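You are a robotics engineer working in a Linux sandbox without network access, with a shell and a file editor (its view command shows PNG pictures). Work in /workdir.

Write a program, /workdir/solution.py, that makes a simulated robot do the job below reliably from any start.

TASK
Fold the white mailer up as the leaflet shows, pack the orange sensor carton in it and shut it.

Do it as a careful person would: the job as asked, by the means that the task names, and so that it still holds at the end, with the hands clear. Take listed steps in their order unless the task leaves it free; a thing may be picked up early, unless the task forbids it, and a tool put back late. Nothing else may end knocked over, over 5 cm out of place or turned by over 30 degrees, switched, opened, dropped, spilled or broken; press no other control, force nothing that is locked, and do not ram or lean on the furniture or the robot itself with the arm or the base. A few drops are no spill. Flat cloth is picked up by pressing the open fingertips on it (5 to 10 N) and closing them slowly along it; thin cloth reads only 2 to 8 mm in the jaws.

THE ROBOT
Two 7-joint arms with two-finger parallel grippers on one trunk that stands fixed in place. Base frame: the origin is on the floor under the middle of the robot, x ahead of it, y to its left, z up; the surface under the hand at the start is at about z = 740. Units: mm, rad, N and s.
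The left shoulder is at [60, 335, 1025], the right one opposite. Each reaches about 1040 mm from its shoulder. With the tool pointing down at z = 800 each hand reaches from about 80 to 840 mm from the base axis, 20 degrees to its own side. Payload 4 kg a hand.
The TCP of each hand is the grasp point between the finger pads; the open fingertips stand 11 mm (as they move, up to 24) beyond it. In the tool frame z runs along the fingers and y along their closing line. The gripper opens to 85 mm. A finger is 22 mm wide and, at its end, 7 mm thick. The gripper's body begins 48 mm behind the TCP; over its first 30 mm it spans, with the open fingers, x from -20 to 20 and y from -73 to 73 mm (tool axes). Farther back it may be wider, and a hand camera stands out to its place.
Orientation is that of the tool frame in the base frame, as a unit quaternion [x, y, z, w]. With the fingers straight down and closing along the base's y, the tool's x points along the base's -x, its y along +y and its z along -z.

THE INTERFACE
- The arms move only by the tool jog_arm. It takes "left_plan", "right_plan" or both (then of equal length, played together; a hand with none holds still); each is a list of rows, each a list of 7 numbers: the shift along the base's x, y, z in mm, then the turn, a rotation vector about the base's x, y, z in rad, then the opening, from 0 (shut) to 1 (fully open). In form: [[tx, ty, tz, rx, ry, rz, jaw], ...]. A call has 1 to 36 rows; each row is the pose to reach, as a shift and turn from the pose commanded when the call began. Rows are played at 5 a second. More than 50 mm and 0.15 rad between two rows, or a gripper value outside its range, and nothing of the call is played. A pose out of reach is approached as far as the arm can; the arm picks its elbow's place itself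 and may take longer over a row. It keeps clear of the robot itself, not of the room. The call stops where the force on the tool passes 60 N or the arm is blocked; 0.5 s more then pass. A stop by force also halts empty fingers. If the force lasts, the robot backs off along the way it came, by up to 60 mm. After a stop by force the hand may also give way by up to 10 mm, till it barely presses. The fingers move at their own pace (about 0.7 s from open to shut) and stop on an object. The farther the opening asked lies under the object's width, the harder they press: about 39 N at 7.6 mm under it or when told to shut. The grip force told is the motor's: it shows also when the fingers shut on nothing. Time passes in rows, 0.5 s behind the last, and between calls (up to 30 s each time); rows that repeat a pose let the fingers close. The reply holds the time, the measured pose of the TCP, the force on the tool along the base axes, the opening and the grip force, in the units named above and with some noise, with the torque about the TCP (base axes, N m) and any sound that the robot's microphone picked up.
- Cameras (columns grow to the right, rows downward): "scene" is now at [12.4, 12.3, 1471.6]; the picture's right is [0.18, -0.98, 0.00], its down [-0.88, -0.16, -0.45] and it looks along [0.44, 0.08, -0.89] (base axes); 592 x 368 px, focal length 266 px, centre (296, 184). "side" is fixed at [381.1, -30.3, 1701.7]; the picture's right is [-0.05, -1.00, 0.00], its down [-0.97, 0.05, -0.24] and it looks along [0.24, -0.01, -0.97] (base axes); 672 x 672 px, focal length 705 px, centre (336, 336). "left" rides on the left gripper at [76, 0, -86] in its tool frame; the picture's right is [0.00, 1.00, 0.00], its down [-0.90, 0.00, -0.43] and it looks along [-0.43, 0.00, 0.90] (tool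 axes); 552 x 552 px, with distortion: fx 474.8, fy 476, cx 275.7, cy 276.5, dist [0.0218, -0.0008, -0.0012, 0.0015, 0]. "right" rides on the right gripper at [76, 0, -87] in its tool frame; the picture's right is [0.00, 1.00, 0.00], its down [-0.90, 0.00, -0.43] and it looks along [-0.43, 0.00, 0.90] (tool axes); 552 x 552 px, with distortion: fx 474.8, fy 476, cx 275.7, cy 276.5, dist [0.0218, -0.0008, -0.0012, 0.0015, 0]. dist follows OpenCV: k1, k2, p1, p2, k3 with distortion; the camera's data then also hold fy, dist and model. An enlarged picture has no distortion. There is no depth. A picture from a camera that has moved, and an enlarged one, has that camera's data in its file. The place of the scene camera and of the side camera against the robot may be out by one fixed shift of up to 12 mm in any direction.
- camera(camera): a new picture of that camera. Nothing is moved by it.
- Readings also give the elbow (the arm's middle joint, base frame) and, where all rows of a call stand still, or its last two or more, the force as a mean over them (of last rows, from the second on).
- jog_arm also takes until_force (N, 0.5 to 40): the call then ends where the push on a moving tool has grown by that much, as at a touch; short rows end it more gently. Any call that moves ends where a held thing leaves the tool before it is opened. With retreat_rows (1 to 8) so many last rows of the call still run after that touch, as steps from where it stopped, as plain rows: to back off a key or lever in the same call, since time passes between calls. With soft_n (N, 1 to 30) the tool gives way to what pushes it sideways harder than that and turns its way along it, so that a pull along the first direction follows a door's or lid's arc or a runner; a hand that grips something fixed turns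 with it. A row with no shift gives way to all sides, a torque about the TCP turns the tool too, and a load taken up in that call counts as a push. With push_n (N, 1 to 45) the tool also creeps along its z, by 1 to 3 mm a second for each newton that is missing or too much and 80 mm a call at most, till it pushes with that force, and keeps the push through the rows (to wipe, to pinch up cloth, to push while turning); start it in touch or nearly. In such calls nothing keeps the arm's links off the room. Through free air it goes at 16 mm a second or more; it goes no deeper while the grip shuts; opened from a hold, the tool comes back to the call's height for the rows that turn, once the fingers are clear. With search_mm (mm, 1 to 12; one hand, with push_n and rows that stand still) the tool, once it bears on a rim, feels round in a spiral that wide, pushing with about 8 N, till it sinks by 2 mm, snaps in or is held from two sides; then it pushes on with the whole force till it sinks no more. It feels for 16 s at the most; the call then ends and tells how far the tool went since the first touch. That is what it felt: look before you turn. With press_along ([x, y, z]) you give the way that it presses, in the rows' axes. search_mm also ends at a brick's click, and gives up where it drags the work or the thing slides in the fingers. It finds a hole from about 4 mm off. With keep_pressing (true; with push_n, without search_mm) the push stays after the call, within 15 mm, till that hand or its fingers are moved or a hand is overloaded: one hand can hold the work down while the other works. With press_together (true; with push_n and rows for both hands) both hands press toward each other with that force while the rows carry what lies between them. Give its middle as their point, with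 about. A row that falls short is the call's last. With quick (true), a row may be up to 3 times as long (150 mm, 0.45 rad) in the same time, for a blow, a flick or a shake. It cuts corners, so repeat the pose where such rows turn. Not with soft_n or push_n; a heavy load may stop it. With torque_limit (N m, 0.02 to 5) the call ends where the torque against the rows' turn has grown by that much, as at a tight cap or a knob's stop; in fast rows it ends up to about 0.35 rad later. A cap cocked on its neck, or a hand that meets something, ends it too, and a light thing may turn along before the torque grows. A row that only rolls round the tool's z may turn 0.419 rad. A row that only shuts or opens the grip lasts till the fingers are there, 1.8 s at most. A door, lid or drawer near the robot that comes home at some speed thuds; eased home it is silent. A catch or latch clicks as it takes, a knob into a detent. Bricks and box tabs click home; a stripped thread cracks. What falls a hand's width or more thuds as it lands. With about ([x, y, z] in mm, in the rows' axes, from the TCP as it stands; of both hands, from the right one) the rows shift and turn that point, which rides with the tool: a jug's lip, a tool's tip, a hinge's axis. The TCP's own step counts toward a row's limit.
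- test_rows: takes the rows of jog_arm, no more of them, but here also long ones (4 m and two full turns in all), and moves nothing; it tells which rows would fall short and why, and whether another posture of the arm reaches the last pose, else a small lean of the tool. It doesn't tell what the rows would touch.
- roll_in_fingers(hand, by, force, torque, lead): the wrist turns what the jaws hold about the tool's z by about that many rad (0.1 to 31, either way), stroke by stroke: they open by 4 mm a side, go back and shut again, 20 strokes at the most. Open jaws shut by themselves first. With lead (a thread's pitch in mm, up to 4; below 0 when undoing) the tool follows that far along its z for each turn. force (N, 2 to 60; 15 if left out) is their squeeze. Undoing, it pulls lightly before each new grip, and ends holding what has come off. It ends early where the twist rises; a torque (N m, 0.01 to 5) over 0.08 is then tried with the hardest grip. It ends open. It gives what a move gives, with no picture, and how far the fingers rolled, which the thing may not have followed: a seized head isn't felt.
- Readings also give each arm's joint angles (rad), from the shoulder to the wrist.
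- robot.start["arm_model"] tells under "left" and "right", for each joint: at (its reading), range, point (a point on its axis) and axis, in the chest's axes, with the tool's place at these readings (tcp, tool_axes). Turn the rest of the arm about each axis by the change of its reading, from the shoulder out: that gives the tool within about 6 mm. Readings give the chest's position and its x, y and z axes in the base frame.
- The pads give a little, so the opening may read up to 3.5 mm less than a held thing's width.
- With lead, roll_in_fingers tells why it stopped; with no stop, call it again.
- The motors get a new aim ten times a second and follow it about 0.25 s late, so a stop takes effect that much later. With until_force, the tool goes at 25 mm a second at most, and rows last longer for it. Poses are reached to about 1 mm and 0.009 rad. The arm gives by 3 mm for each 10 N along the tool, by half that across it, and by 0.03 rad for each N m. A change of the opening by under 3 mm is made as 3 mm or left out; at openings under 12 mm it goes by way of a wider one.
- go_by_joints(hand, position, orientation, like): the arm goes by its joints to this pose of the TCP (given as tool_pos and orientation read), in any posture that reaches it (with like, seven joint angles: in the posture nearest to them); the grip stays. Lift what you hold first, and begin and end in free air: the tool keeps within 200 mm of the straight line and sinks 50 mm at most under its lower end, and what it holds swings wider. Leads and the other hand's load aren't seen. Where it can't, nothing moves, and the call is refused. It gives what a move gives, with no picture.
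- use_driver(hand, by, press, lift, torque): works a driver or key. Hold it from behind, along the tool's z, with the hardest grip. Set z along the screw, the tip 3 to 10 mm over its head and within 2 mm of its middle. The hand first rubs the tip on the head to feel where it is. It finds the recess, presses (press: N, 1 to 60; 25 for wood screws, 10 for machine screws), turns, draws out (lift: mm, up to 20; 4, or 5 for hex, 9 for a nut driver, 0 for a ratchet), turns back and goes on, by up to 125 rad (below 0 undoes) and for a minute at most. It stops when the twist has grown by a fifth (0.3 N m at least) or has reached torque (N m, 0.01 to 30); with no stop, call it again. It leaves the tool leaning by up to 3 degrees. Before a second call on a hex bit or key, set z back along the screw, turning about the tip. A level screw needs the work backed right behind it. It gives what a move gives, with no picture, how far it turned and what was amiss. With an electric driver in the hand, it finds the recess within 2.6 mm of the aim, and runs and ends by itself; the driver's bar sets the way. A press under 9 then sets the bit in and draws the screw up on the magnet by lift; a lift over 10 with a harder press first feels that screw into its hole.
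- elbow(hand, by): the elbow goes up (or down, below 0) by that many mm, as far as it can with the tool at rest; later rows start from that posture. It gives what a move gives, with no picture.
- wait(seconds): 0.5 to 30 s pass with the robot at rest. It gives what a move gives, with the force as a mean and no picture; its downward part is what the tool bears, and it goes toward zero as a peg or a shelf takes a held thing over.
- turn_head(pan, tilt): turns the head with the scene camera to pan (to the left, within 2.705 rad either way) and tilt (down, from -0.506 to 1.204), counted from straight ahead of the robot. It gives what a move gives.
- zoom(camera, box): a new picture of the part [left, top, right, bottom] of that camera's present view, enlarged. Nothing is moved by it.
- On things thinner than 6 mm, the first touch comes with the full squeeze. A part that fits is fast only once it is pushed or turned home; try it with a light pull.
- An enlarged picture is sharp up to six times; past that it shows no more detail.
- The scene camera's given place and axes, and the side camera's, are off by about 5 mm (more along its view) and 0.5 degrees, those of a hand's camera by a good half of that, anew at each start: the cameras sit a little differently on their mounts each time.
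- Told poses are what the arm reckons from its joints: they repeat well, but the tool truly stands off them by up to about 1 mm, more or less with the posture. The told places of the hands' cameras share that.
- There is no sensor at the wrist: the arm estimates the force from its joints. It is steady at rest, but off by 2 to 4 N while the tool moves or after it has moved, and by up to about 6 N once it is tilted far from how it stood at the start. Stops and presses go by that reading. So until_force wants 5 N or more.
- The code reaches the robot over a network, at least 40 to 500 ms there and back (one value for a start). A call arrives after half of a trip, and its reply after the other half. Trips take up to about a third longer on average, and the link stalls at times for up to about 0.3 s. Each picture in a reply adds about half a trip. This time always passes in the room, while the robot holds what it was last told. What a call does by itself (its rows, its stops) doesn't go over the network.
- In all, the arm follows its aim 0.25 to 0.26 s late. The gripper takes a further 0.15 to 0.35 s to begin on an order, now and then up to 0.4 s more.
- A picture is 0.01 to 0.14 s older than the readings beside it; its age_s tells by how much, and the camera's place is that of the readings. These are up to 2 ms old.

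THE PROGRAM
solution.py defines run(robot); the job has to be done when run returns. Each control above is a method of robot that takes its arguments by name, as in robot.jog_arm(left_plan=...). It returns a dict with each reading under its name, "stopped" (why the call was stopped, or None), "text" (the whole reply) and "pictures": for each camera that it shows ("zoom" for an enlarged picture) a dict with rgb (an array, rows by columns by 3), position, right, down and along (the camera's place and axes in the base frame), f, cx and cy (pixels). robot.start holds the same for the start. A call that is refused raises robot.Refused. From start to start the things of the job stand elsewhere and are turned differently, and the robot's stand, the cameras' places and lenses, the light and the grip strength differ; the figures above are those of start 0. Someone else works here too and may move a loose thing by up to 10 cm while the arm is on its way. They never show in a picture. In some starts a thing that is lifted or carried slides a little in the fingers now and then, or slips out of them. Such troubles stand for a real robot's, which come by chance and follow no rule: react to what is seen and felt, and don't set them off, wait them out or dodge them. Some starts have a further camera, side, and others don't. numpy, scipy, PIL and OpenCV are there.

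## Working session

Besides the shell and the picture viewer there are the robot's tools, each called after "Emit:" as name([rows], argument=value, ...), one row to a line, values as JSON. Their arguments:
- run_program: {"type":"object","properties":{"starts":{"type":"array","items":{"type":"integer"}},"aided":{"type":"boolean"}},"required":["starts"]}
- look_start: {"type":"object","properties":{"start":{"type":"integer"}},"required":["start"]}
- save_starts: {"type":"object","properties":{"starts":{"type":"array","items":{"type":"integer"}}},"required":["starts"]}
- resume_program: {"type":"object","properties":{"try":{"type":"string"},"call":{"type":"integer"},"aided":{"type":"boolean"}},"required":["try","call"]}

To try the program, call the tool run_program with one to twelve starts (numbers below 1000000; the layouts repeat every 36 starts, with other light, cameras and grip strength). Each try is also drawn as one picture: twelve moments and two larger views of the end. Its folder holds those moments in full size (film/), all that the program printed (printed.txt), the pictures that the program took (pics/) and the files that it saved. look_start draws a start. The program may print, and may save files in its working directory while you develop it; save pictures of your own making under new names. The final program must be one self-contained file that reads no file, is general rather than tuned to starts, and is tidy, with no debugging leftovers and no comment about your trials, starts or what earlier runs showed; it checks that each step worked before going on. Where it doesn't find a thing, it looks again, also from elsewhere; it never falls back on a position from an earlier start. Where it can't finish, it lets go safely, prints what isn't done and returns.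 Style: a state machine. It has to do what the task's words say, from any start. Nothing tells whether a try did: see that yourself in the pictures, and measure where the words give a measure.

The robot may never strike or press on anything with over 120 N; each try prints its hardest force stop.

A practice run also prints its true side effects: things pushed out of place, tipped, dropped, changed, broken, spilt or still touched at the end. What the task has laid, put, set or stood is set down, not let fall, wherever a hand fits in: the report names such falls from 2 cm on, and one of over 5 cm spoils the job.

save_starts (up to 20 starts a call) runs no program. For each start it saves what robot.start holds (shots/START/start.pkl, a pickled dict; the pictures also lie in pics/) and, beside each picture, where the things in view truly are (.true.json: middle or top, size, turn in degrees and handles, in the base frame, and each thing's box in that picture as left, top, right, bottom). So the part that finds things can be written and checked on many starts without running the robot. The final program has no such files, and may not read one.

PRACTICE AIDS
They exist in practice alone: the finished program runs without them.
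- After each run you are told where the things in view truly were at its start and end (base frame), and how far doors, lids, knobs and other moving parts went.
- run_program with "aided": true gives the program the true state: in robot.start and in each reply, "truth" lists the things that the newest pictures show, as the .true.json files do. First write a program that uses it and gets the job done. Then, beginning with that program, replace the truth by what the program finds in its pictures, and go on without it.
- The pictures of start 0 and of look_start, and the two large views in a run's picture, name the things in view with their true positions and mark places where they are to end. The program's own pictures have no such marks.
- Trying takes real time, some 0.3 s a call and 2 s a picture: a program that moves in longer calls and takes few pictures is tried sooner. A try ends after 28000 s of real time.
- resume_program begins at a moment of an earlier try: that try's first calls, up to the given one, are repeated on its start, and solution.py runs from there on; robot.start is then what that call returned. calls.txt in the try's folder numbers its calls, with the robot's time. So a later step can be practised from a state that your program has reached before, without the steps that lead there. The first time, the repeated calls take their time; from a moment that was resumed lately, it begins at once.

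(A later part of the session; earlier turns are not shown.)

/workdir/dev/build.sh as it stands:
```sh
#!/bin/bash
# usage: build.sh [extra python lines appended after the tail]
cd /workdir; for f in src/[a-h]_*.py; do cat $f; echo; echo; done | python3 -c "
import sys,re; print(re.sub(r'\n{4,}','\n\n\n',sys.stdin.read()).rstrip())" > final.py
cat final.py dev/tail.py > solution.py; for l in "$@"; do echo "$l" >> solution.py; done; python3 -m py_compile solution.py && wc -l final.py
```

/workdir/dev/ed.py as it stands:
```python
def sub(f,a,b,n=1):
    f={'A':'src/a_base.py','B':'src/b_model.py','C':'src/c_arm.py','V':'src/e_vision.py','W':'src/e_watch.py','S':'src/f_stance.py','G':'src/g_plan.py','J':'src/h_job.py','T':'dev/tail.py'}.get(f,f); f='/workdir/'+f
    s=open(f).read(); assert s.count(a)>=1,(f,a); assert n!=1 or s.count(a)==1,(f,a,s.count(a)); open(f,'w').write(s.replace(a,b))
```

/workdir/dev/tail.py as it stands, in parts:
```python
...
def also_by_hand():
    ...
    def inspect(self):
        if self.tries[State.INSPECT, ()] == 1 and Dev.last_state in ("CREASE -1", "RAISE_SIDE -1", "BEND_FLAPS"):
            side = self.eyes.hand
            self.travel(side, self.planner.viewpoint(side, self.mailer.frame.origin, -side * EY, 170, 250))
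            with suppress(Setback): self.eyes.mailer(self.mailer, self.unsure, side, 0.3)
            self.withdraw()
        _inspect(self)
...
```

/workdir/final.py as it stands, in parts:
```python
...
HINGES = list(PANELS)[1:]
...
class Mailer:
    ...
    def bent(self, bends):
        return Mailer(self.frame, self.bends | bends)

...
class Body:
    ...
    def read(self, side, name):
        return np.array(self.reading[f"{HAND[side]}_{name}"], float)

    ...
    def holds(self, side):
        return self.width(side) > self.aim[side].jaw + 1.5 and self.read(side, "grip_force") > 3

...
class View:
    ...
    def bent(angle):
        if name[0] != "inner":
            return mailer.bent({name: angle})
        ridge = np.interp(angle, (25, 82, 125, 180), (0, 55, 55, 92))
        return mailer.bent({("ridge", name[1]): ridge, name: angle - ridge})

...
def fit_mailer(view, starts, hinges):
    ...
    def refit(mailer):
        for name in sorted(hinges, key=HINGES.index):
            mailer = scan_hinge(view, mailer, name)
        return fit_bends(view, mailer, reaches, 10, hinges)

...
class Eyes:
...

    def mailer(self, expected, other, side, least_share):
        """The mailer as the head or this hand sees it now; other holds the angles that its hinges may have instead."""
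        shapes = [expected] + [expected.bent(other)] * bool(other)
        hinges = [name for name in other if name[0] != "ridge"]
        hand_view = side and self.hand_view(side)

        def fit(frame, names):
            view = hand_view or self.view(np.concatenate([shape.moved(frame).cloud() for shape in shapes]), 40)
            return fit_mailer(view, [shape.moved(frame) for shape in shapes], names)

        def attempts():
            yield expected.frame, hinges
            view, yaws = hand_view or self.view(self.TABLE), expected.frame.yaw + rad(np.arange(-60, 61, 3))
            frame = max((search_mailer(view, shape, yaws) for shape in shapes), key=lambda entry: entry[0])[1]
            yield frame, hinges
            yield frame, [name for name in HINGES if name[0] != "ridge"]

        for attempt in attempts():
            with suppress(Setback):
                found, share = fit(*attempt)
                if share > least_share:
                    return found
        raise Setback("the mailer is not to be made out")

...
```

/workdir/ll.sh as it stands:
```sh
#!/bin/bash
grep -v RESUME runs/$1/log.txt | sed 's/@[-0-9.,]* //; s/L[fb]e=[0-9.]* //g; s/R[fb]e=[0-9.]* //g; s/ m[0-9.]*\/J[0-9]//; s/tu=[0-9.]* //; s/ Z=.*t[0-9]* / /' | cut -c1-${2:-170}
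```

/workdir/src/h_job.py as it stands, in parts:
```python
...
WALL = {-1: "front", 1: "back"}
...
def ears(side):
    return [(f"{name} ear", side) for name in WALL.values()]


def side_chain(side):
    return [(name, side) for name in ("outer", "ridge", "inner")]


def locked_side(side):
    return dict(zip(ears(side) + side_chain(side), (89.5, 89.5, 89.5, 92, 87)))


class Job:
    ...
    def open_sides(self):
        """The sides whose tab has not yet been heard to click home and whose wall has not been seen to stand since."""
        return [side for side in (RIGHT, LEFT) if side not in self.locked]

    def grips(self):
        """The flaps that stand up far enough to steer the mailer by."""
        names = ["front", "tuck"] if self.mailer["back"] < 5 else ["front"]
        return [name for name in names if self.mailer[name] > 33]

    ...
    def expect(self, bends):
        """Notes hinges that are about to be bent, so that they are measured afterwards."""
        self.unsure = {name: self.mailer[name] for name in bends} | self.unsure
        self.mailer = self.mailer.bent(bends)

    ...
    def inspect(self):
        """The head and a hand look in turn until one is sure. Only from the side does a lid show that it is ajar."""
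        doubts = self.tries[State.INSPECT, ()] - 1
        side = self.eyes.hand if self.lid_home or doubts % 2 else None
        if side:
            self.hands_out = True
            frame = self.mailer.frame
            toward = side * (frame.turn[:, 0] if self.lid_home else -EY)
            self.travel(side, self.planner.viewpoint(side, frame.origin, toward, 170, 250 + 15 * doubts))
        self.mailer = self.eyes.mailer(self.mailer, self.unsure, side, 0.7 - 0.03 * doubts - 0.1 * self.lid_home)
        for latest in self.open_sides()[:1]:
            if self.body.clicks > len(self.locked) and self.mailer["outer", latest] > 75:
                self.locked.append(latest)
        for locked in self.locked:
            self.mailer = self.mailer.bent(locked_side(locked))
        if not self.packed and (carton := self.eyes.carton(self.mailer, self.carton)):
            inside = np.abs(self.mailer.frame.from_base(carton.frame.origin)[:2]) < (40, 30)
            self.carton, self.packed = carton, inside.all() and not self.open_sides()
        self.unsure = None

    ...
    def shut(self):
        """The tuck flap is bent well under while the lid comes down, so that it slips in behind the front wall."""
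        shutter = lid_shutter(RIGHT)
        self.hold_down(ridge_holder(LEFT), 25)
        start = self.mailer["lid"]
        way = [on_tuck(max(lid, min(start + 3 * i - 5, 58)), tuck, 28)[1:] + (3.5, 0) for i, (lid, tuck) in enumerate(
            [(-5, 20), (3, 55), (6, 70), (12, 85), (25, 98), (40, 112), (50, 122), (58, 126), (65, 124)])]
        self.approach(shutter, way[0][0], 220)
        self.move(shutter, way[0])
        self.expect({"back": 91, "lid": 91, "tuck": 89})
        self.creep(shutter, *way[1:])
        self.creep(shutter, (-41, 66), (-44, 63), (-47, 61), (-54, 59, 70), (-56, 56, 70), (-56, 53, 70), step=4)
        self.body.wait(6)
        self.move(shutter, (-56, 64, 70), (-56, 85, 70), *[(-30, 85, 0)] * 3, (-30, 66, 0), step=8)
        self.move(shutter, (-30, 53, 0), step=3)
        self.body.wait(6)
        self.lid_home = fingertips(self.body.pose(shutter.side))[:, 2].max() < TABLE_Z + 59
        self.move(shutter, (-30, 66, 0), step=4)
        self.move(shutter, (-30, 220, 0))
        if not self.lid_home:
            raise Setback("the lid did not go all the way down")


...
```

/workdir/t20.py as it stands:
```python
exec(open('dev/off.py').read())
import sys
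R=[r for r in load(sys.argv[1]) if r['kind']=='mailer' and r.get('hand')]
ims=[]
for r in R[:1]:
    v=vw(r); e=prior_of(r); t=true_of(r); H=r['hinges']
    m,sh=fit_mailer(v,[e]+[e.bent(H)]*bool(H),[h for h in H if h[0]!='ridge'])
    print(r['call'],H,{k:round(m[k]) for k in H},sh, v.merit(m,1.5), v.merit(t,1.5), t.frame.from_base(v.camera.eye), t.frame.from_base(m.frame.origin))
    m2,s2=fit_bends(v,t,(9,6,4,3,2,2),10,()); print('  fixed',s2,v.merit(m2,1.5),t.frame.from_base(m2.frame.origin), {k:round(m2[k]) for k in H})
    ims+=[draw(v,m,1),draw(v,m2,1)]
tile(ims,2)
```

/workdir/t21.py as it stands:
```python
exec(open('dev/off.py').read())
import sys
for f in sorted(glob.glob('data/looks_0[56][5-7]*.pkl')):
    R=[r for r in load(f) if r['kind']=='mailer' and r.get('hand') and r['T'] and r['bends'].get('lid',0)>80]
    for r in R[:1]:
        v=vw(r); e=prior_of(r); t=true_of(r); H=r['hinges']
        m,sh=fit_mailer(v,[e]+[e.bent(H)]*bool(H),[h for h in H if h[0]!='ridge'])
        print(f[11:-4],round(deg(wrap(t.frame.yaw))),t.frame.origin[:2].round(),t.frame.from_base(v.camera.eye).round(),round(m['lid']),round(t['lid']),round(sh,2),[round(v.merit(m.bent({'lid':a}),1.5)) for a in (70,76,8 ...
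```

```bash
cd /workdir; for r in 073_start171 074_start186; do echo "## $r"; ./ll.sh $r | sed 's/L([^)]*) //; s/Lo=[0-9.]* \(Lr=[0-9.]* \)\?Li=[0-9.]* //' | sed -n 16,31p | cut -c1-130; ./ll.sh $r | sed 's/ R([^)]*)//; s/Ro=[0-9.]* \(Rr=[0-9.]* \)\?Ri=[0-9.]* //' | grep -A32 "== .*LOCK_SIDE -1" | sed -n 16,31p | cut -c1-130; done
```

```text
## 073_start171
  268 585 R(-0 0 -0|62.3 g0)  r[188 -12  61] fr=88.7 ba=86.9 Ro=52.0 Rr=54.9 Ri=27.5 T=0.0 
  269 588 R(-2 1 0|62.3 g0)  r[112 -12  52] fr=88.7 ba=86.9 Ro=59.3 Rr=67.6 Ri=34.8 T=0.0 
  270 589 R(-1 -0 -0|46.4 g0)  r[ 93 -13  51] fr=88.6 ba=86.9 Ro=65.7 Rr=70.3 Ri=38.0 T=0.0 
  271 590 R(0 -2 -2|32.4 g0)  r[ 76 -12  52] fr=88.9 ba=86.9 Ro=88.6 Rr=63.1 Ri=33.3 T=0.0 
  272 592 R(-1 -1 1|35.6 g1)  r[ 74 -13  47] fr=88.5 ba=86.8 Ro=88.3 Rr=75.6 Ri=39.8 T=0.0 
  273 593 R(-0 0 2|38.9 g0)  r[ 74 -12  26] fr=88.5 ba=86.8 Ro=87.3 Rr=86.4 Ri=52.9 T=0.0 
  274 595 R(-1 -0 2|30.2 g2)  r[ 76 -12  23] fr=88.4 ba=86.8 Ro=88.7 Rr=89.9 Ri=58.2 T=0.0 
  275 596 R(-1 1 -0|20.9 g1)  r[ 81 -12  21] fr=88.4 ba=86.8 Ro=88.9 Rr=93.2 Ri=68.4 T=0.0 
  276 597 R(0 3 0|18.7 g11)  r[ 82 -12  22] fr=88.5 ba=86.8 Ro=88.8 Rr=86.3 Ri=78.7 T=0.0 
  277 599 R(-1 -2 -1|9.4 g19)  r[ 86 -12  24] fr=89.0 ba=86.7 Ro=89.9 Rr=70.7 Ri=109.4 T=0.0 
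  278 600 R(-0 8 3|9.7 g19)  r[ 86 -12  24] fr=88.9 ba=86.7 Ro=89.9 Rr=70.9 Ri=109.2 T=0.0 
  279 601 R(-0 5 1|14.4 g2)  r[ 89 -12  22] fr=88.6 ba=86.7 Ro=89.6 Rr=79.2 Ri=101.2 T=0.0 
  280 602 R(-0 4 4|14.4 g2)  r[ 89 -12  14] fr=88.6 ba=87.5 Ro=89.6 Rr=83.7 Ri=96.8 T=0.0 ['heard: click']
  281 604 R(-1 -0 -0|30.2 g0)  r[ 85 -12  90] fr=88.6 ba=87.5 Ro=89.5 Rr=82.9 Ri=96.3 T=0.0 
  282 608 R(-0 0 -2|0.0 g21)  r[ 81 -11  95] fr=88.6 ba=87.5 Ro=89.5 Rr=82.9 Ri=96.3 T=0.0 
  283 609 R(-1 -0 0|0.0 g21)  r[ 83 -10  64] fr=88.7 ba=87.5 Ro=89.5 Rr=82.9 Ri=96.3 T=0.0 
  304 654 L(2 0 -1|61.6 g0)  l[-188  -11   61] fr=88.9 ba=88.6 Lo=52.0 Lr=54.7 Li=26.0 T=0.0 
  305 658 L(2 0 -0|61.6 g0)  l[-112  -12   51] fr=88.9 ba=88.6 Lo=59.2 Lr=68.8 Li=34.4 T=0.0 
  306 660 L(0 1 1|45.7 g0)  l[-93 -12  51] fr=88.9 ba=88.6 Lo=65.2 Lr=71.5 Li=37.0 T=0.0 
  307 661 L(0 2 -1|33.8 g1)  l[-75 -12  52] fr=88.9 ba=88.6 Lo=88.7 Lr=63.5 Li=32.3 T=0.0 
  308 662 L(3 3 -0|33.8 g0)  l[-74 -11  47] fr=88.9 ba=88.6 Lo=89.6 Lr=76.4 Li=38.7 T=0.0 
  309 664 L(2 0 0|38.2 g0)  l[-74 -12  26] fr=88.9 ba=88.6 Lo=87.3 Lr=87.4 Li=51.2 T=0.0 
  310 665 L(2 2 -0|31.0 g2)  l[-76 -12  23] fr=88.9 ba=88.7 Lo=89.4 Lr=90.5 Li=56.9 T=0.0 
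  311 667 L(2 -1 -1|21.2 g2)  l[-81 -12  21] fr=88.9 ba=88.7 Lo=88.9 Lr=95.8 Li=65.1 T=0.0 
  312 668 L(2 -2 -5|18.7 g13)  l[-82 -12  22] fr=88.9 ba=88.7 Lo=88.8 Lr=86.2 Li=78.9 T=0.0 
  313 670 L(1 4 -6|9.4 g26)  l[-86 -11  23] fr=89.2 ba=88.7 Lo=90.2 Lr=71.8 Li=108.3 T=1.0 
  314 670 L(2 -4 -1|9.4 g26)  l[-86 -11  23] fr=89.2 ba=88.7 Lo=89.9 Lr=71.7 Li=108.5 T=1.0 
  315 672 L(1 -3 -2|14.8 g2)  l[-90 -12  22] fr=89.2 ba=88.7 Lo=89.7 Lr=77.8 Li=102.5 T=1.0 
  316 673 L(0 -3 1|15.1 g2)  l[-90 -12  14] fr=89.0 ba=88.9 Lo=89.6 Lr=83.4 Li=97.0 T=0.0 ['heard: click']
  317 675 L(2 0 -1|29.9 g0)  l[-84 -12  90] fr=89.2 ba=88.9 Lo=89.5 Lr=83.0 Li=96.2 T=1.0 
  318 679 L(1 1 -2|0.0 g20)  l[-82 -10  94] fr=89.2 ba=88.9 Lo=89.5 Lr=83.0 Li=96.2 T=1.0 
  319 680 L(2 -1 -1|0.0 g20)  l[-82 -10  64] fr=89.2 ba=88.9 Lo=89.5 Lr=83.0 Li=96.2 T=1.0 
## 074_start186
  270 638 R(1 1 1|62.4 g0)  r[188 -11  61] fr=88.3 ba=86.9 Ro=52.0 Rr=55.0 Ri=25.6 T=0.0 
  271 640 R(1 2 2|62.4 g0)  r[112 -12  51] fr=88.1 ba=86.9 Ro=59.0 Rr=69.5 Ri=33.6 T=0.0 
  272 642 R(1 2 2|45.6 g0)  r[ 92 -12  51] fr=88.1 ba=86.9 Ro=63.7 Rr=72.6 Ri=36.8 T=0.0 
  273 644 R(2 0 2|33.5 g0)  r[ 76 -12  52] fr=88.1 ba=86.9 Ro=87.0 Rr=64.9 Ri=32.0 T=0.0 
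  274 646 R(-1 0 3|33.5 g0)  r[ 74 -12  47] fr=88.0 ba=86.8 Ro=88.7 Rr=77.5 Ri=38.7 T=0.0 
  275 647 R(1 4 2|37.8 g1)  r[ 74 -12  26] fr=88.1 ba=86.8 Ro=87.5 Rr=87.8 Ri=52.1 T=0.0 
  276 649 R(0 2 2|30.4 g0)  r[ 76 -12  22] fr=88.1 ba=86.8 Ro=88.8 Rr=91.7 Ri=56.9 T=0.0 
  277 650 R(0 5 1|21.1 g3)  r[ 80 -13  21] fr=88.1 ba=86.8 Ro=88.9 Rr=94.8 Ri=66.4 T=0.0 
  278 652 R(-1 6 1|17.9 g12)  r[ 82 -12  22] fr=88.0 ba=86.8 Ro=88.8 Rr=84.1 Ri=82.0 T=0.0 
  279 653 R(0 1 1|9.4 g21)  r[ 86 -12  24] fr=88.1 ba=86.7 Ro=90.0 Rr=70.1 Ri=110.0 T=0.0 
  280 654 R(-0 9 6|9.8 g21)  r[ 86 -12  24] fr=88.1 ba=86.7 Ro=89.9 Rr=70.1 Ri=110.0 T=0.0 
  281 656 R(-0 8 3|15.2 g2)  r[ 89 -12  22] fr=88.1 ba=86.7 Ro=89.7 Rr=78.5 Ri=101.9 T=0.0 
  282 657 R(-0 6 3|15.2 g3)  r[ 89 -12  14] fr=88.1 ba=87.6 Ro=89.6 Rr=82.3 Ri=98.1 T=0.0 ['heard: click']
  283 659 R(-0 2 2|30.0 g0)  r[ 85 -12  90] fr=88.3 ba=87.6 Ro=89.5 Rr=81.8 Ri=97.3 T=0.0 
  284 663 R(-1 2 2|0.0 g29)  r[ 82 -10  95] fr=88.3 ba=87.6 Ro=89.5 Rr=81.8 Ri=97.3 T=0.0 
  285 665 R(-0 2 2|0.0 g29)  r[ 81 -10  64] fr=88.3 ba=87.6 Ro=89.5 Rr=81.8 Ri=97.3 T=0.0 
  306 713 L(-2 -1 -0|62.0 g0)  l[-188  -13   62] fr=88.9 ba=88.6 Lo=52.0 Lr=54.9 Li=26.6 T=0.0 
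  307 716 L(0 1 3|62.0 g0)  l[-111  -12   52] fr=88.9 ba=88.6 Lo=59.3 Lr=68.1 Li=34.1 T=0.0 
  308 718 L(-1 1 -0|46.0 g0)  l[-93 -12  51] fr=88.9 ba=88.6 Lo=64.1 Lr=71.4 Li=37.5 T=0.0 
  309 719 L(-1 2 -1|34.3 g0)  l[-76 -12  53] fr=88.8 ba=88.6 Lo=87.6 Lr=63.0 Li=32.0 T=0.0 
  310 721 L(-1 -0 -0|34.3 g1)  l[-75 -12  47] fr=88.8 ba=88.6 Lo=88.8 Lr=75.9 Li=39.5 T=0.0 
  311 723 L(-1 -3 2|38.2 g1)  l[-74 -12  27] fr=88.7 ba=88.7 Lo=87.0 Lr=84.9 Li=53.8 T=0.0 
  312 724 L(-1 -2 2|30.0 g1)  l[-76 -13  23] fr=88.7 ba=88.7 Lo=89.0 Lr=90.5 Li=57.6 T=0.0 
  313 725 L(-3 -3 -0|20.7 g3)  l[-81 -13  22] fr=88.7 ba=88.7 Lo=88.9 Lr=95.1 Li=66.0 T=0.0 
  314 727 L(-2 -5 -1|17.6 g12)  l[-83 -12  23] fr=88.7 ba=88.7 Lo=88.8 Lr=82.9 Li=83.9 T=0.0 
  315 729 L(-1 1 -2|9.4 g35)  l[-87 -12  24] fr=89.1 ba=88.7 Lo=90.0 Lr=69.5 Li=110.6 T=1.0 
  316 730 L(-1 -8 3|9.4 g36)  l[-87 -12  24] fr=89.0 ba=88.7 Lo=90.0 Lr=69.3 Li=110.8 T=1.0 
  317 732 L(-1 -6 0|14.8 g2)  l[-90 -11  23] fr=89.0 ba=88.7 Lo=89.7 Lr=77.4 Li=102.9 T=1.0 
  318 733 L(-1 -4 3|14.8 g2)  l[-90 -12  14] fr=89.0 ba=88.8 Lo=89.6 Lr=82.5 Li=97.9 T=0.0 ['heard: click']
  319 735 L(-2 -1 -2|29.6 g0)  l[-85 -12  91] fr=89.1 ba=88.8 Lo=89.5 Lr=82.0 Li=97.1 T=1.0 
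  320 739 L(-1 -1 -1|0.0 g30)  l[-83 -10  95] fr=89.2 ba=88.8 Lo=89.5 Lr=82.0 Li=97.1 T=1.0 
  321 740 L(-1 -1 -0|0.0 g30)  l[-82 -11  64] fr=89.2 ba=88.8 Lo=89.5 Lr=82.0 Li=97.1 T=1.0 
```

Emit:
resume_program(try="runs/065_start165", call=305, aided=true)

```text
start 165: the program ran to its end; ended at 817 s after 67 calls; force stops 0; side effects: none; picture: runs/075_start165/film.png
truly, at the start (base frame, mm): white mailer middle [607.0, -163.0, 741.0], turned -79.0 degrees; orange sensor carton middle [477.0, 64.0, 754.0], turned -38.0 degrees; white mailer inside top [611.0, -162.0, 743.0], turned -79.0 degrees; white mailer right front ear middle [551.0, -283.0, 741.0], turned to -0.0 degrees (shut 90.0, open 0.0); white mailer right wall top middle [635.0, -307.0, 741.0], turned to -0.0 degrees (shut 90.0, open 0.0); white mailer right inner wall middle [641.0, -337.0, 741.0], turned to -0.0 degrees (shut 90.0, open 0.0); white mailer right outer wall middle [629.0, -277.0, 741.0], turned to -0.0 degrees (shut 90.0, open 0.0); white mailer front wall middle [529.0, -178.0, 741.0], turned to 0.0 degrees (shut 90.0, open 0.0); white mailer right back ear middle [703.0, -253.0, 741.0], turned to 0.0 degrees (shut 90.0, open 0.0); white mailer back wall middle [684.0, -148.0, 741.0], turned to -0.0 degrees (shut 90.0, open 0.0); white mailer left front ear middle [510.0, -73.0, 741.0], turned to -0.0 degrees (shut 90.0, open 0.0); white mailer left inner wall middle [573.0, 11.0, 741.0], turned to -0.0 degrees (shut 90.0, open 0.0); white mailer right lid wing middle [779.0, -228.0, 741.0], turned to 0.0 degrees (shut 90.0, open 0.0); white mailer left wall top middle [578.0, -19.0, 741.0], turned to -0.0 degrees (shut 90.0, open 0.0); white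 mailer left outer wall middle [584.0, -49.0, 741.0], turned to -0.0 degrees (shut 90.0, open 0.0); white mailer lid middle [760.0, -133.0, 741.0], turned to -0.0 degrees (shut 90.0, open 0.0)
truly, at the end (base frame, mm): white mailer middle [441.0, -20.0, 741.0], turned -90.0 degrees; orange sensor carton middle [655.0, 90.0, 754.0], turned -23.0 degrees; white mailer inside top [445.0, -20.0, 743.0], turned -90.0 degrees; white mailer right lid wing middle [493.0, -118.0, 847.0], turned to 0.2 degrees (shut 90.0, open 0.0); white mailer right wall top middle [440.0, -106.0, 796.0], turned to 92.7 degrees (shut 90.0, open 0.0); white mailer left lid wing middle [495.0, 76.0, 847.0], turned to 0.4 degrees (shut 90.0, open 0.0); white mailer right outer wall middle [440.0, -109.0, 769.0], turned to 89.5 degrees (shut 90.0, open 0.0); white mailer right inner wall middle [440.0, -102.0, 769.0], turned to 86.5 degrees (shut 90.0, open 0.0); white mailer right back ear middle [470.0, -106.0, 768.0], turned to 89.4 degrees (shut 90.0, open 0.0); white mailer tuck flap middle [493.0, -21.0, 920.0], turned to 4.3 degrees (shut 90.0, open 0.0); white mailer left wall top middle [442.0, 65.0, 796.0], turned to 93.3 degrees (shut 90.0, open 0.0); white mailer left outer wall middle [442.0, 68.0, 769.0], turned to 89.5 degrees (shut 90.0, open 0.0); white mailer left front ear middle [412.0, 65.0, 768.0], turned to 89.4 degrees (shut 90.0, open 0.0); white mailer lid middle [494.0, -21.0, 846.0], turned to -0.3 degrees (shut 90.0, open 0.0); white mailer left inner wall middle [442.0, 61.0, 769.0], turned to 86.0 degrees (shut 90.0, open 0.0); white mailer left back ear middle [471.0, 64.0, 768.0], turned to 89.4 degrees (shut 90.0, open 0.0)
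truly, parts that move: white mailer right front ear turns from 90 (shut) to 0 (open) degrees: -0 at the start, -0 to 90.1 on the way, 89.4 at the end; white mailer right wall top turns from 90 (shut) to 0 (open) degrees: -0 at the start, -0 to 92.9 on the way, 92.7 at the end; white mailer right inner wall turns from 90 (shut) to 0 (open) degrees: -0 at the start, -0 to 110.7 on the way, 86.5 at the end; white mailer right outer wall turns from 90 (shut) to 0 (open) degrees: -0 at the start, -0 to 90.4 on the way, 89.5 at the end; white mailer front wall turns from 90 (shut) to 0 (open) degrees: 0 at the start, 0 to 90.6 on the way, 89 at the end; white mailer right back ear turns from 90 (shut) to 0 (open) degrees: 0 at the start, 0 to 90.7 on the way, 89.4 at the end; white mailer back wall turns from 90 (shut) to 0 (open) degrees: -0 at the start, -0 to 89.3 on the way, 89.3 at the end; white mailer left front ear turns from 90 (shut) to 0 (open) degrees: -0 at the start, -0 to 92 on the way, 89.4 at the end
t=816 PACK {} @441.0,-20.0,-90.0 fr=89.0 ba=89.3 tu=4.3 Lfe=89.4 Lbe=89.4 Lo=89.5 Lr=93.3 Li=86.0 Rfe=89.4 Rbe=89.4 Ro=89.5 Rr=92.7 Ri=86.5 T=0.0 Z=741.0
```

Emit:
resume_program(try="runs/072_start189", call=382, aided=true)

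```text
start 189: the program ran to its end; ended at 984 s after 34 calls; force stops 0; side effects: none; picture: runs/076_start189/film.png
truly, at the start (base frame, mm): white mailer middle [552.0, 11.0, 741.0], turned -63.0 degrees; orange sensor carton middle [529.0, 302.0, 754.0], turned 174.0 degrees; white mailer inside top [556.0, 13.0, 743.0], turned -63.0 degrees; white mailer left inner wall middle [471.0, 168.0, 741.0], turned to -0.0 degrees (shut 90.0, open 0.0); white mailer left wall top middle [485.0, 142.0, 741.0], turned to -0.0 degrees (shut 90.0, open 0.0); white mailer front wall middle [482.0, -25.0, 741.0], turned to 0.0 degrees (shut 90.0, open 0.0); white mailer left outer wall middle [499.0, 114.0, 741.0], turned to -0.0 degrees (shut 90.0, open 0.0); white mailer right front ear middle [532.0, -120.0, 741.0], turned to -0.0 degrees (shut 90.0, open 0.0); white mailer left back ear middle [572.0, 142.0, 741.0], turned to 0.0 degrees (shut 90.0, open 0.0); white mailer left front ear middle [434.0, 71.0, 741.0], turned to -0.0 degrees (shut 90.0, open 0.0); white mailer left lid wing middle [647.0, 169.0, 741.0], turned to 0.0 degrees (shut 90.0, open 0.0); white mailer right outer wall middle [605.0, -92.0, 741.0], turned to -0.0 degrees (shut 90.0, open 0.0); white mailer right wall top middle [619.0, -119.0, 741.0], turned to -0.0 degrees (shut 90.0, open 0.0); white mailer right inner wall middle [633.0, -146.0, 741.0], turned to -0.0 degrees (shut 90.0, open 0.0); mailer leaflet middle [777.0, 366.0, 873.0], turned -43.0 degrees; white mailer right back ear middle [670.0, -49.0, 741.0], turned to 0.0 degrees (shut 90.0, open 0.0)
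truly, at the end (base frame, mm): white mailer middle [489.0, 15.0, 741.0], turned -81.0 degrees; orange sensor carton middle [486.0, 23.0, 757.0], turned 99.0 degrees; white mailer inside top [493.0, 15.0, 743.0], turned -81.0 degrees; white mailer left wall top middle [476.0, 99.0, 796.0], turned to 91.9 degrees (shut 90.0, open 0.0); white mailer left outer wall middle [476.0, 102.0, 769.0], turned to 89.5 degrees (shut 90.0, open 0.0); white mailer left front ear middle [447.0, 94.0, 768.0], turned to 89.4 degrees (shut 90.0, open 0.0); white mailer left inner wall middle [477.0, 95.0, 770.0], turned to 87.3 degrees (shut 90.0, open 0.0); white mailer left back ear middle [504.0, 103.0, 767.0], turned to 89.4 degrees (shut 90.0, open 0.0); white mailer left lid wing middle [479.0, 86.0, 775.0], turned to 103.3 degrees (shut 90.0, open 0.0); mailer leaflet middle [777.0, 366.0, 873.0], turned -43.0 degrees; white mailer right wall top middle [502.0, -69.0, 796.0], turned to 91.2 degrees (shut 90.0, open 0.0); white mailer right front ear middle [473.0, -74.0, 768.0], turned to 89.4 degrees (shut 90.0, open 0.0); white mailer right outer wall middle [503.0, -73.0, 769.0], turned to 89.5 degrees (shut 90.0, open 0.0); white mailer right inner wall middle [502.0, -66.0, 770.0], turned to 88.0 degrees (shut 90.0, open 0.0); white mailer right lid wing middle [501.0, -57.0, 775.0], turned to 103.2 degrees (shut 90.0, open 0.0); white mailer right back ear middle [531.0, -65.0, 767.0], turned to 89.4 degrees (shut 90.0, open 0.0)
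truly, parts that move: white mailer left inner wall turns from 90 (shut) to 0 (open) degrees: -0 at the start, -0 to 108.7 on the way, 87.3 at the end; white mailer left wall top turns from 90 (shut) to 0 (open) degrees: -0 at the start, -2.4 to 94.5 on the way, 91.9 at the end; white mailer front wall turns from 90 (shut) to 0 (open) degrees: 0 at the start, 0 to 153.8 on the way, 89.3 at the end; white mailer left outer wall turns from 90 (shut) to 0 (open) degrees: -0 at the start, -0.6 to 90.6 on the way, 89.5 at the end; white mailer right front ear turns from 90 (shut) to 0 (open) degrees: -0 at the start, -49 to 172 on the way, 89.4 at the end; white mailer left back ear turns from 90 (shut) to 0 (open) degrees: 0 at the start, -45.4 to 172 on the way, 89.4 at the end; white mailer left front ear turns from 90 (shut) to 0 (open) degrees: -0 at the start, -49 to 172 on the way, 89.4 at the end; white mailer left lid wing turns from 90 (shut) to 0 (open) degrees: 0 at the start, -0.2 to 172 on the way, 103.3 at the end
The carton is packed and the mailer is shut.
t=984 SHUT {} @489.0,15.0,-81.0 fr=89.3 ba=91.1 li=91.5 tu=88.0 Lfe=89.4 Lbe=89.4 Lo=89.5 Lr=91.9 Li=87.3 Lw=103.3 Rfe=89.4 Rbe=89.4 Ro=89.5 Rr=91.2 Ri=88.0 Rw=103.2 T=0.0 Z=741.0
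```

```bash
cd /workdir; ./ll.sh 075_start165 | sed 's/L([^)]*) //; s/Lo=[0-9.]* \(Lr=[0-9.]* \)\?Li=[0-9.]* //' | sed -n 9,24p | cut -c1-130; tail -8 runs/076_start189/log.txt | cut -c1-220; grep -h -A16 "== .* P[A]RK" runs/072_start{163,171,189}/log.txt | grep -o "([-0-9 ]*|[34][0-9.]* g[0-9]*)" | grep -v "g[0-2])" | head -20 | tr '\n' ' '; for s in 163 171 185 199 186 189 169 170 172 175; do grep -A18 "== .* PACK" runs/072_start$s/log.txt | grep -o "|[34][0-9.]* g[0-9]*" | grep -v "g[0-2]$" | tr '\n' ' '; echo; done; grep -B12 -A2 "came down on" runs/072_start163/log.txt | grep -v RESUME | cut -c1-200
```

```text
  315 708 R(1 -1 -1|62.1 g0)  r[189 -12  61] fr=89.0 ba=88.0 Ro=52.1 Rr=46.3 Ri=63.6 T=0.0 
  316 711 R(2 -1 0|62.1 g0)  r[113 -12  51] fr=88.9 ba=88.0 Ro=52.1 Rr=46.8 Ri=63.6 T=0.0 
  317 712 R(1 -1 -0|46.1 g0)  r[ 93 -12  51] fr=88.9 ba=88.0 Ro=60.3 Rr=53.4 Ri=63.7 T=0.0 
  318 714 R(1 -3 -0|34.4 g1)  r[ 76 -12  52] fr=89.2 ba=88.0 Ro=86.7 Rr=53.4 Ri=63.6 T=0.0 
  319 716 R(2 -2 -0|34.4 g0)  r[ 75 -12  47] fr=89.2 ba=87.9 Ro=88.3 Rr=55.4 Ri=64.0 T=0.0 
  320 717 R(0 -0 -0|38.4 g1)  r[ 75 -12  26] fr=88.7 ba=87.9 Ro=85.8 Rr=65.8 Ri=75.7 T=0.0 
  321 719 R(1 -1 -0|30.7 g1)  r[ 76 -11  23] fr=88.7 ba=87.9 Ro=88.0 Rr=68.0 Ri=81.8 T=0.0 
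  322 720 R(0 -2 -1|19.2 g1)  r[ 81 -11  21] fr=88.7 ba=87.9 Ro=89.0 Rr=71.9 Ri=93.2 T=0.0 
  323 722 R(1 2 -2|14.1 g2)  r[ 84 -12  23] fr=90.2 ba=87.8 Ro=89.3 Rr=73.2 Ri=99.6 T=2.0 
  324 723 R(0 -2 -4|9.1 g23)  r[ 87 -11  24] fr=90.6 ba=87.8 Ro=90.0 Rr=69.6 Ri=110.5 T=2.0 
  325 724 R(0 6 1|9.1 g23)  r[ 87 -11  24] fr=90.5 ba=87.8 Ro=90.0 Rr=69.3 Ri=110.7 T=2.0 
  326 726 R(1 3 1|15.2 g2)  r[ 90 -11  23] fr=90.2 ba=87.8 Ro=89.8 Rr=74.7 Ri=105.6 T=2.0 
  327 727 R(2 2 2|15.2 g2)  r[ 90 -11  15] fr=88.7 ba=88.1 Ro=89.6 Rr=82.7 Ri=97.7 T=0.0 ['heard: click']
  328 729 R(2 -1 -1|30.4 g0)  r[ 86 -12  91] fr=88.7 ba=88.1 Ro=89.5 Rr=81.8 Ri=97.4 T=0.0 
  329 733 R(-0 -1 -1|0.0 g18)  r[ 82 -10  95] fr=88.7 ba=88.1 Ro=89.5 Rr=81.8 Ri=97.4 T=0.0 
  330 734 R(1 -1 1|0.0 g17)  r[ 82 -10  64] fr=88.7 ba=88.1 Ro=89.5 Rr=81.8 Ri=97.4 T=0.0 
  412 968 L(-0 -2 -1|84.8 g0) R(1 -0 0|0.0 g20)  l[-129   -6  136] m0.55/J4 @489.0,15.0,-81.0 fr=89.3 ba=91.1 li=91.5 tu=88.0 Lfe=89.4 Lbe=89.4 Lo=89.5 Lr=91.9 Li=87.3 Lw=103.3 Rfe=89.4 Rbe=89.4 Ro=89.5 Rr=91.2 Ri=88.0 R
  413 972 L(-0 -2 2|29.5 g0) R(0 -0 0|30.0 g0)  l[-391   -6  276] m0.76/J6 r[ 399 -133  276] m0.76/J6 @489.0,15.0,-81.0 fr=89.3 ba=91.1 li=91.5 tu=88.0 Lfe=89.4 Lbe=89.4 Lo=89.5 Lr=91.9 Li=87.3 Lw=103.3 Rfe=89.4 Rbe=89.4
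== 413 972 INSPECT
  414 976 L(-1 -1 1|85.2 g0) R(0 -1 1|30.0 g0)  l[-170    0  239] m0.80/J6 @489.0,15.0,-81.0 fr=89.3 ba=91.1 li=91.5 tu=88.0 Lfe=89.4 Lbe=89.4 Lo=89.5 Lr=91.9 Li=87.3 Lw=103.3 Rfe=89.4 Rbe=89.4 Ro=89.5 Rr=91.2 Ri=88.0 Rw
  mailer err 1.6,0.4,-0.1 {} hand share 0.68,0.64,0.67 views 1 cpu 3.5
->  SHUT @489.7,13.4,-81.1 fr=90.3 ba=90.5 li=94.0 tu=89.0 Lfe=89.5 Lbe=89.5 Lo=89.5 Lr=92.0 Li=87.0 Lw=102.8 Rfe=89.5 Rbe=89.5 Ro=89.5 Rr=92.0 Ri=87.0 Rw=102.3 T=0.0 Z=741.0 packed
== 415 976 WITHDRAW
  416 984 L(-2 -2 1|30.0 g0) R(1 -0 1|30.0 g0)  l[-392  -10  277] m0.76/J6 r[ 398 -133  276] m0.75/J6 @489.0,15.0,-81.0 fr=89.3 ba=91.1 li=91.5 tu=88.0 Lfe=89.4 Lbe=89.4 Lo=89.5 Lr=91.9 Li=87.3 Lw=103.3 Rfe=89.4 Rbe=89.4
(-1 1 2|42.0 g16) (1 1 1|42.0 g15) (0 -1 -0|42.0 g15) (-1 1 0|42.0 g14) (-1 1 0|42.0 g15) (2 1 1|42.1 g12) (1 -1 -2|42.1 g13) (1 -1 -0|42.1 g12) (2 -1 -1|42.1 g13) (1 -1 -1|42.1 g13) (-1 -1 1|42.0 g12) (-2 -2 -1|42.0 g13) (-0 -2 -1|42.0 g12) (-2 -2 -0|42.0 g12) (-2 -2 -0|42.0 g12) |3.2 g29 |3.2 g29 |3.2 g28 |3.2 g28 |3.2 g29 |42.0 g14 |3.2 g28 |42.0 g14 |3.2 g28 |42.0 g15 |3.2 g29 |42.0 g15 |3.2 g29 |42.0 g14 |3.2 g28 |42.0 g15 |3.2 g29 |42.0 g15 |3.2 g28 |3.2 g28 |3.2 g28 
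|3.2 g22 |3.2 g22 |3.2 g22 |3.2 g21 |3.2 g22 |42.1 g12 |3.2 g22 |42.1 g12 |3.2 g22 |42.1 g12 |3.2 g22 |42.1 g12 |3.2 g22 |42.1 g12 |3.2 g22 |42.1 g12 |3.2 g22 |42.1 g11 |3.2 g22 |3.2 g22 |3.2 g22 
|3.2 g32 |3.2 g33 |3.2 g32 |3.2 g32 |3.2 g32 |3.2 g33 |42.1 g22 |3.2 g32 |42.1 g21 |3.2 g32 |42.1 g21 |3.2 g32 |42.1 g21 |3.2 g32 |42.1 g22 |3.2 g33 |42.1 g22 |3.2 g33 |42.1 g22 |3.2 g33 |3.2 g33 
|3.1 g33 |3.1 g33 |3.1 g33 |3.1 g33 |3.1 g33 |42.0 g22 |3.1 g33 |42.0 g22 |3.1 g33 |42.0 g22 |3.1 g34 |42.0 g22 |3.1 g33 |42.0 g22 |3.1 g33 |42.0 g22 |3.1 g33 |42.0 g22 |3.1 g33 |3.1 g33 |3.1 g33 
|3.1 g33 |3.1 g33 |3.1 g32 |3.1 g32 |3.1 g32 |42.1 g16 |3.1 g32 |42.1 g17 |3.1 g32 |42.1 g16 |3.1 g32 |42.1 g17 |3.1 g32 |42.1 g17 |3.1 g33 |42.1 g17 |3.1 g33 |42.1 g16 |3.1 g32 |42.1 g16 |3.1 g32 |3.1 g33 
|3.2 g22 |3.2 g21 |3.2 g22 |3.2 g22 |3.2 g21 |42.0 g12 |3.2 g22 |42.0 g12 |3.2 g22 |42.0 g12 |3.2 g22 |42.0 g12 |3.2 g22 |42.0 g12 |3.2 g22 |42.0 g12 |3.2 g22 |42.0 g12 |3.2 g22 |42.0 g12 |3.2 g21 |3.2 g22 
|3.2 g36 |3.2 g35 |3.2 g35 |3.2 g35 |3.2 g35 |42.0 g23 |3.2 g36 |42.0 g24 |3.2 g36 |42.0 g23 |3.2 g36 |42.0 g23 |3.2 g36 |42.0 g24 |3.2 g35 |42.0 g23 |3.2 g35 |42.0 g23 |3.2 g36 |3.2 g35 |3.2 g35 
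|3.1 g23 |3.1 g22 |3.1 g23 |3.1 g22 |3.1 g22 |42.0 g12 |3.1 g23 |42.0 g12 |3.1 g23 |42.0 g12 |3.1 g23 |42.0 g12 |3.1 g22 |42.0 g12 |3.1 g23 |42.0 g12 |3.1 g22 |42.0 g12 |3.1 g23 |42.0 g12 |3.1 g23 |3.1 g23 
|3.2 g31 |3.2 g32 |3.2 g32 |3.2 g32 |3.2 g31 |42.0 g21 |3.2 g32 |42.0 g22 |3.2 g32 |42.0 g22 |3.2 g32 |42.0 g22 |3.2 g32 |42.0 g22 |3.2 g32 |42.0 g21 |3.2 g31 |42.0 g22 |3.2 g32 |42.0 g22 |3.2 g32 |3.2 g31 
|3.0 g24 |3.0 g23 |3.0 g24 |3.0 g24 |3.0 g24 |3.0 g24 |42.2 g14 |3.0 g24 |42.2 g14 |3.0 g24 |42.2 g14 |3.0 g23 |42.2 g14 |3.0 g24 |42.2 g14 |3.0 g24 |42.2 g14 |3.0 g23 |42.2 g14 |3.0 g24 |3.0 g24 
  mounts share 0.99
  CARTON [424.9 220.1] 154 42.0 q 0.90 [426.0, 220.0, 754.0] 154.0
stations [array([415. ,  20. ,  -1.6]), array([430. ,  40. ,  -1.4])] front [-15.    7.3   3.7  -4.5   6.5   1.3] [-2.3  0.9  1.3  3.6  2.5 -0.8]
== 19 26 INSPECT
  mailer err -0.7,-1.4,-0.5 {} share 0.98 views 1 cpu 0.1
->  SURVEY @434,-41,-53.5  
== 21 26 PARK
  22 37 L(-0 1 1|69.6 g0) R(1 1 -1|30.4 g0)  l[-216  147   91] m0.52/J4 @436,-41,-53.0  t0 
  CARTON [424.7 220.8] 155 42.0 q 0.93 [426.0, 220.0, 754.0] 154.0
  24 40 L(0 0 1|69.6 g0) R(1 1 -1|30.4 g0)  l[-217  149   46] m0.48/J4 @436,-41,-53.0  t0 
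  25 42 L(-1 -1 5|70.0 g1) R(1 1 -1|30.4 g0)  l[-217  150   27] m0.47/J4 @436,-41,-53.0  t0 ['stopped in row 5 (left hand): the force on the tool changed by as much as was asked; the commanded pose no
SETBACK the fingers came down on something
== 25 42 WITHDRAW
  26 43 L(0 0 1|69.6 g0) R(1 1 -1|30.4 g0)  l[-217  147  124] m0.56/J4 @436,-41,-53.0  t0 
```

```bash
cd /workdir; grep "CARTON" runs/072_start163/log.txt | head -4; python3 - <<'E'
exec(open('dev/ed.py').read())
sub('C','''self.read(side, "grip_force") > 3''','''self.read(side, "grip_force") > 5''')
sub('J','''    return dict(zip(ears(side) + side_chain(side), (89.5, 89.5, 89.5, 92, 87)))''','''    """The angles that are fixed once a side wall's tab is in its slot."""
    return dict(zip([*WALL.values(), *ears(side), *side_chain(side)], (89, 90, 89.5, 89.5, 89.5, 92, 87)))''')
sub('J','''        self.mailer = self.eyes.mailer(self.mailer, self.unsure, side, 0.7 - 0.03 * doubts - 0.1 * self.lid_home)
        for latest in self.open_sides()[:1]:
            if self.body.clicks > len(self.locked) and self.mailer["outer", latest] > 75:
                self.locked.append(latest)
        for locked in self.locked:
            self.mailer = self.mailer.bent(locked_side(locked))
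''','''        least_share = 0.7 - 0.03 * doubts - 0.1 * self.lid_home
        self.mailer = self.eyes.mailer(self.mailer, self.unsure, side, least_share, self.fixed_hinges())
        for latest in self.open_sides()[:1]:
            if self.body.clicks > len(self.locked) and self.mailer["outer", latest] > 75:
                self.locked.append(latest)
        self.mailer = self.mailer.bent(self.fixed_hinges())
''')
sub('J','''    def grips(self):''','''    def fixed_hinges(self):
        return {name: angle for side in self.locked for name, angle in locked_side(side).items()}

    def grips(self):''')
sub('J','''        self.expect({"back": 91, "lid": 91, "tuck": 89})''','''        self.expect({"lid": 91, "tuck": 89})''')
sub('W','''    def mailer(self, expected, other, side, least_share):''','''    def mailer(self, expected, other, side, least_share, fixed):''')
sub('W','''        hinges = [name for name in other if name[0] != "ridge"]
''','''        loose = [name for name in HINGES if name[0] != "ridge" and name not in fixed]
        hinges = [name for name in loose if name in other]
''')
sub('W','''            yield frame, [name for name in HINGES if name[0] != "ridge"]''','''            yield frame, loose''')
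sub('V','''        for name in sorted(hinges, key=HINGES.index):''','''        for name in hinges:''')
sub('T','''self.eyes.mailer(self.mailer, self.unsure, side, 0.3)''','''self.eyes.mailer(self.mailer, self.unsure, side, 0.3, {})''')
E
sed -i "s/\[h for h in H if h\[0\]!='ridge'\]/[h for h in HINGES if h in H and h[0]!='ridge']/" t13.py t20.py t21.py
sed -i "s/H=r\['hinges'\]/H={k:a for k,a in r['hinges'].items() if k!='back'}; e=e.bent({'back':90,'front':89})/; s/looks_0\[56\]\[5-7\]\*/looks_0[567][2567]*/" t21.py; timeout 550 python3 t21.py | cut -d']' -f3 | cut -d'[' -f1 | tr '\n' ';'
```

```text
  CARTON [444.8 215. ] 154 42.0 q 0.90 [426.0, 220.0, 754.0] 154.0
  CARTON [424.9 220.1] 154 42.0 q 0.90 [426.0, 220.0, 754.0] 154.0
  CARTON [424.7 220.8] 155 42.0 q 0.93 [426.0, 220.0, 754.0] 154.0
  CARTON [491.4 237.1] 160 42.0 q 0.91 [492.0, 237.0, 754.0] 159.0
 94 91 0.65 ; 93 91 0.59 ; 93 91 0.68 ; 91 91 0.76 ; 91 91 0.71 ; 89 91 0.81 ; 94 92 0.7 ; 92 91 0.79 ; 91 92 0.9 ; 92 92 0.83 ; 92 91 0.68 ; 92 91 0.77 ; 93 92 0.68 ; 91 92 0.82 ; 92 91 0.73 ; 91 91 0.9 ; 91 91 0.87 ; 92 92 0.87 ; 88 91 0.89 ; 96 91 0.82 ; 92 91 0.89 ; 92 91 0.92 ; 92 91 0.7 ; 95 92 0.77 ; 92 91 0.91 ; 84 91 0.8 ; 91 92 0.72 ; 92 92 0.81 ; 92 91 0.76 ; 92 92 0.89 ; 91 91 0.83 ; 89 91 0.8 ; 88 91 0.67 ; 90 91 0.82 ; 92 91 0.72 ; 88 91 0.64 ; 93 91 0.87 ; 40 91 0.38 ; 89 92 0.67 ;
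```

```bash
cd /workdir && dev/build.sh && wc -l final.py && python3 -m pyflakes final.py 2>&1 | head; python3 -c "import ast;ast.parse(open('final.py').read())"; ls data | tail -20
```

```text
1932 final.py
1932 final.py
python3.13: No module named pyflakes
looks_065_166.pkl
looks_065_167.pkl
looks_072_163.pkl
looks_072_169.pkl
looks_072_170.pkl
looks_072_171.pkl
looks_072_172.pkl
looks_072_175.pkl
looks_072_185.pkl
looks_072_186.pkl
looks_072_189.pkl
looks_072_199.pkl
maps.pkl
r060
survey_14.pkl
survey_20.pkl
survey_24.pkl
survey_25.pkl
survey_33.pkl
survey_4.pkl
```

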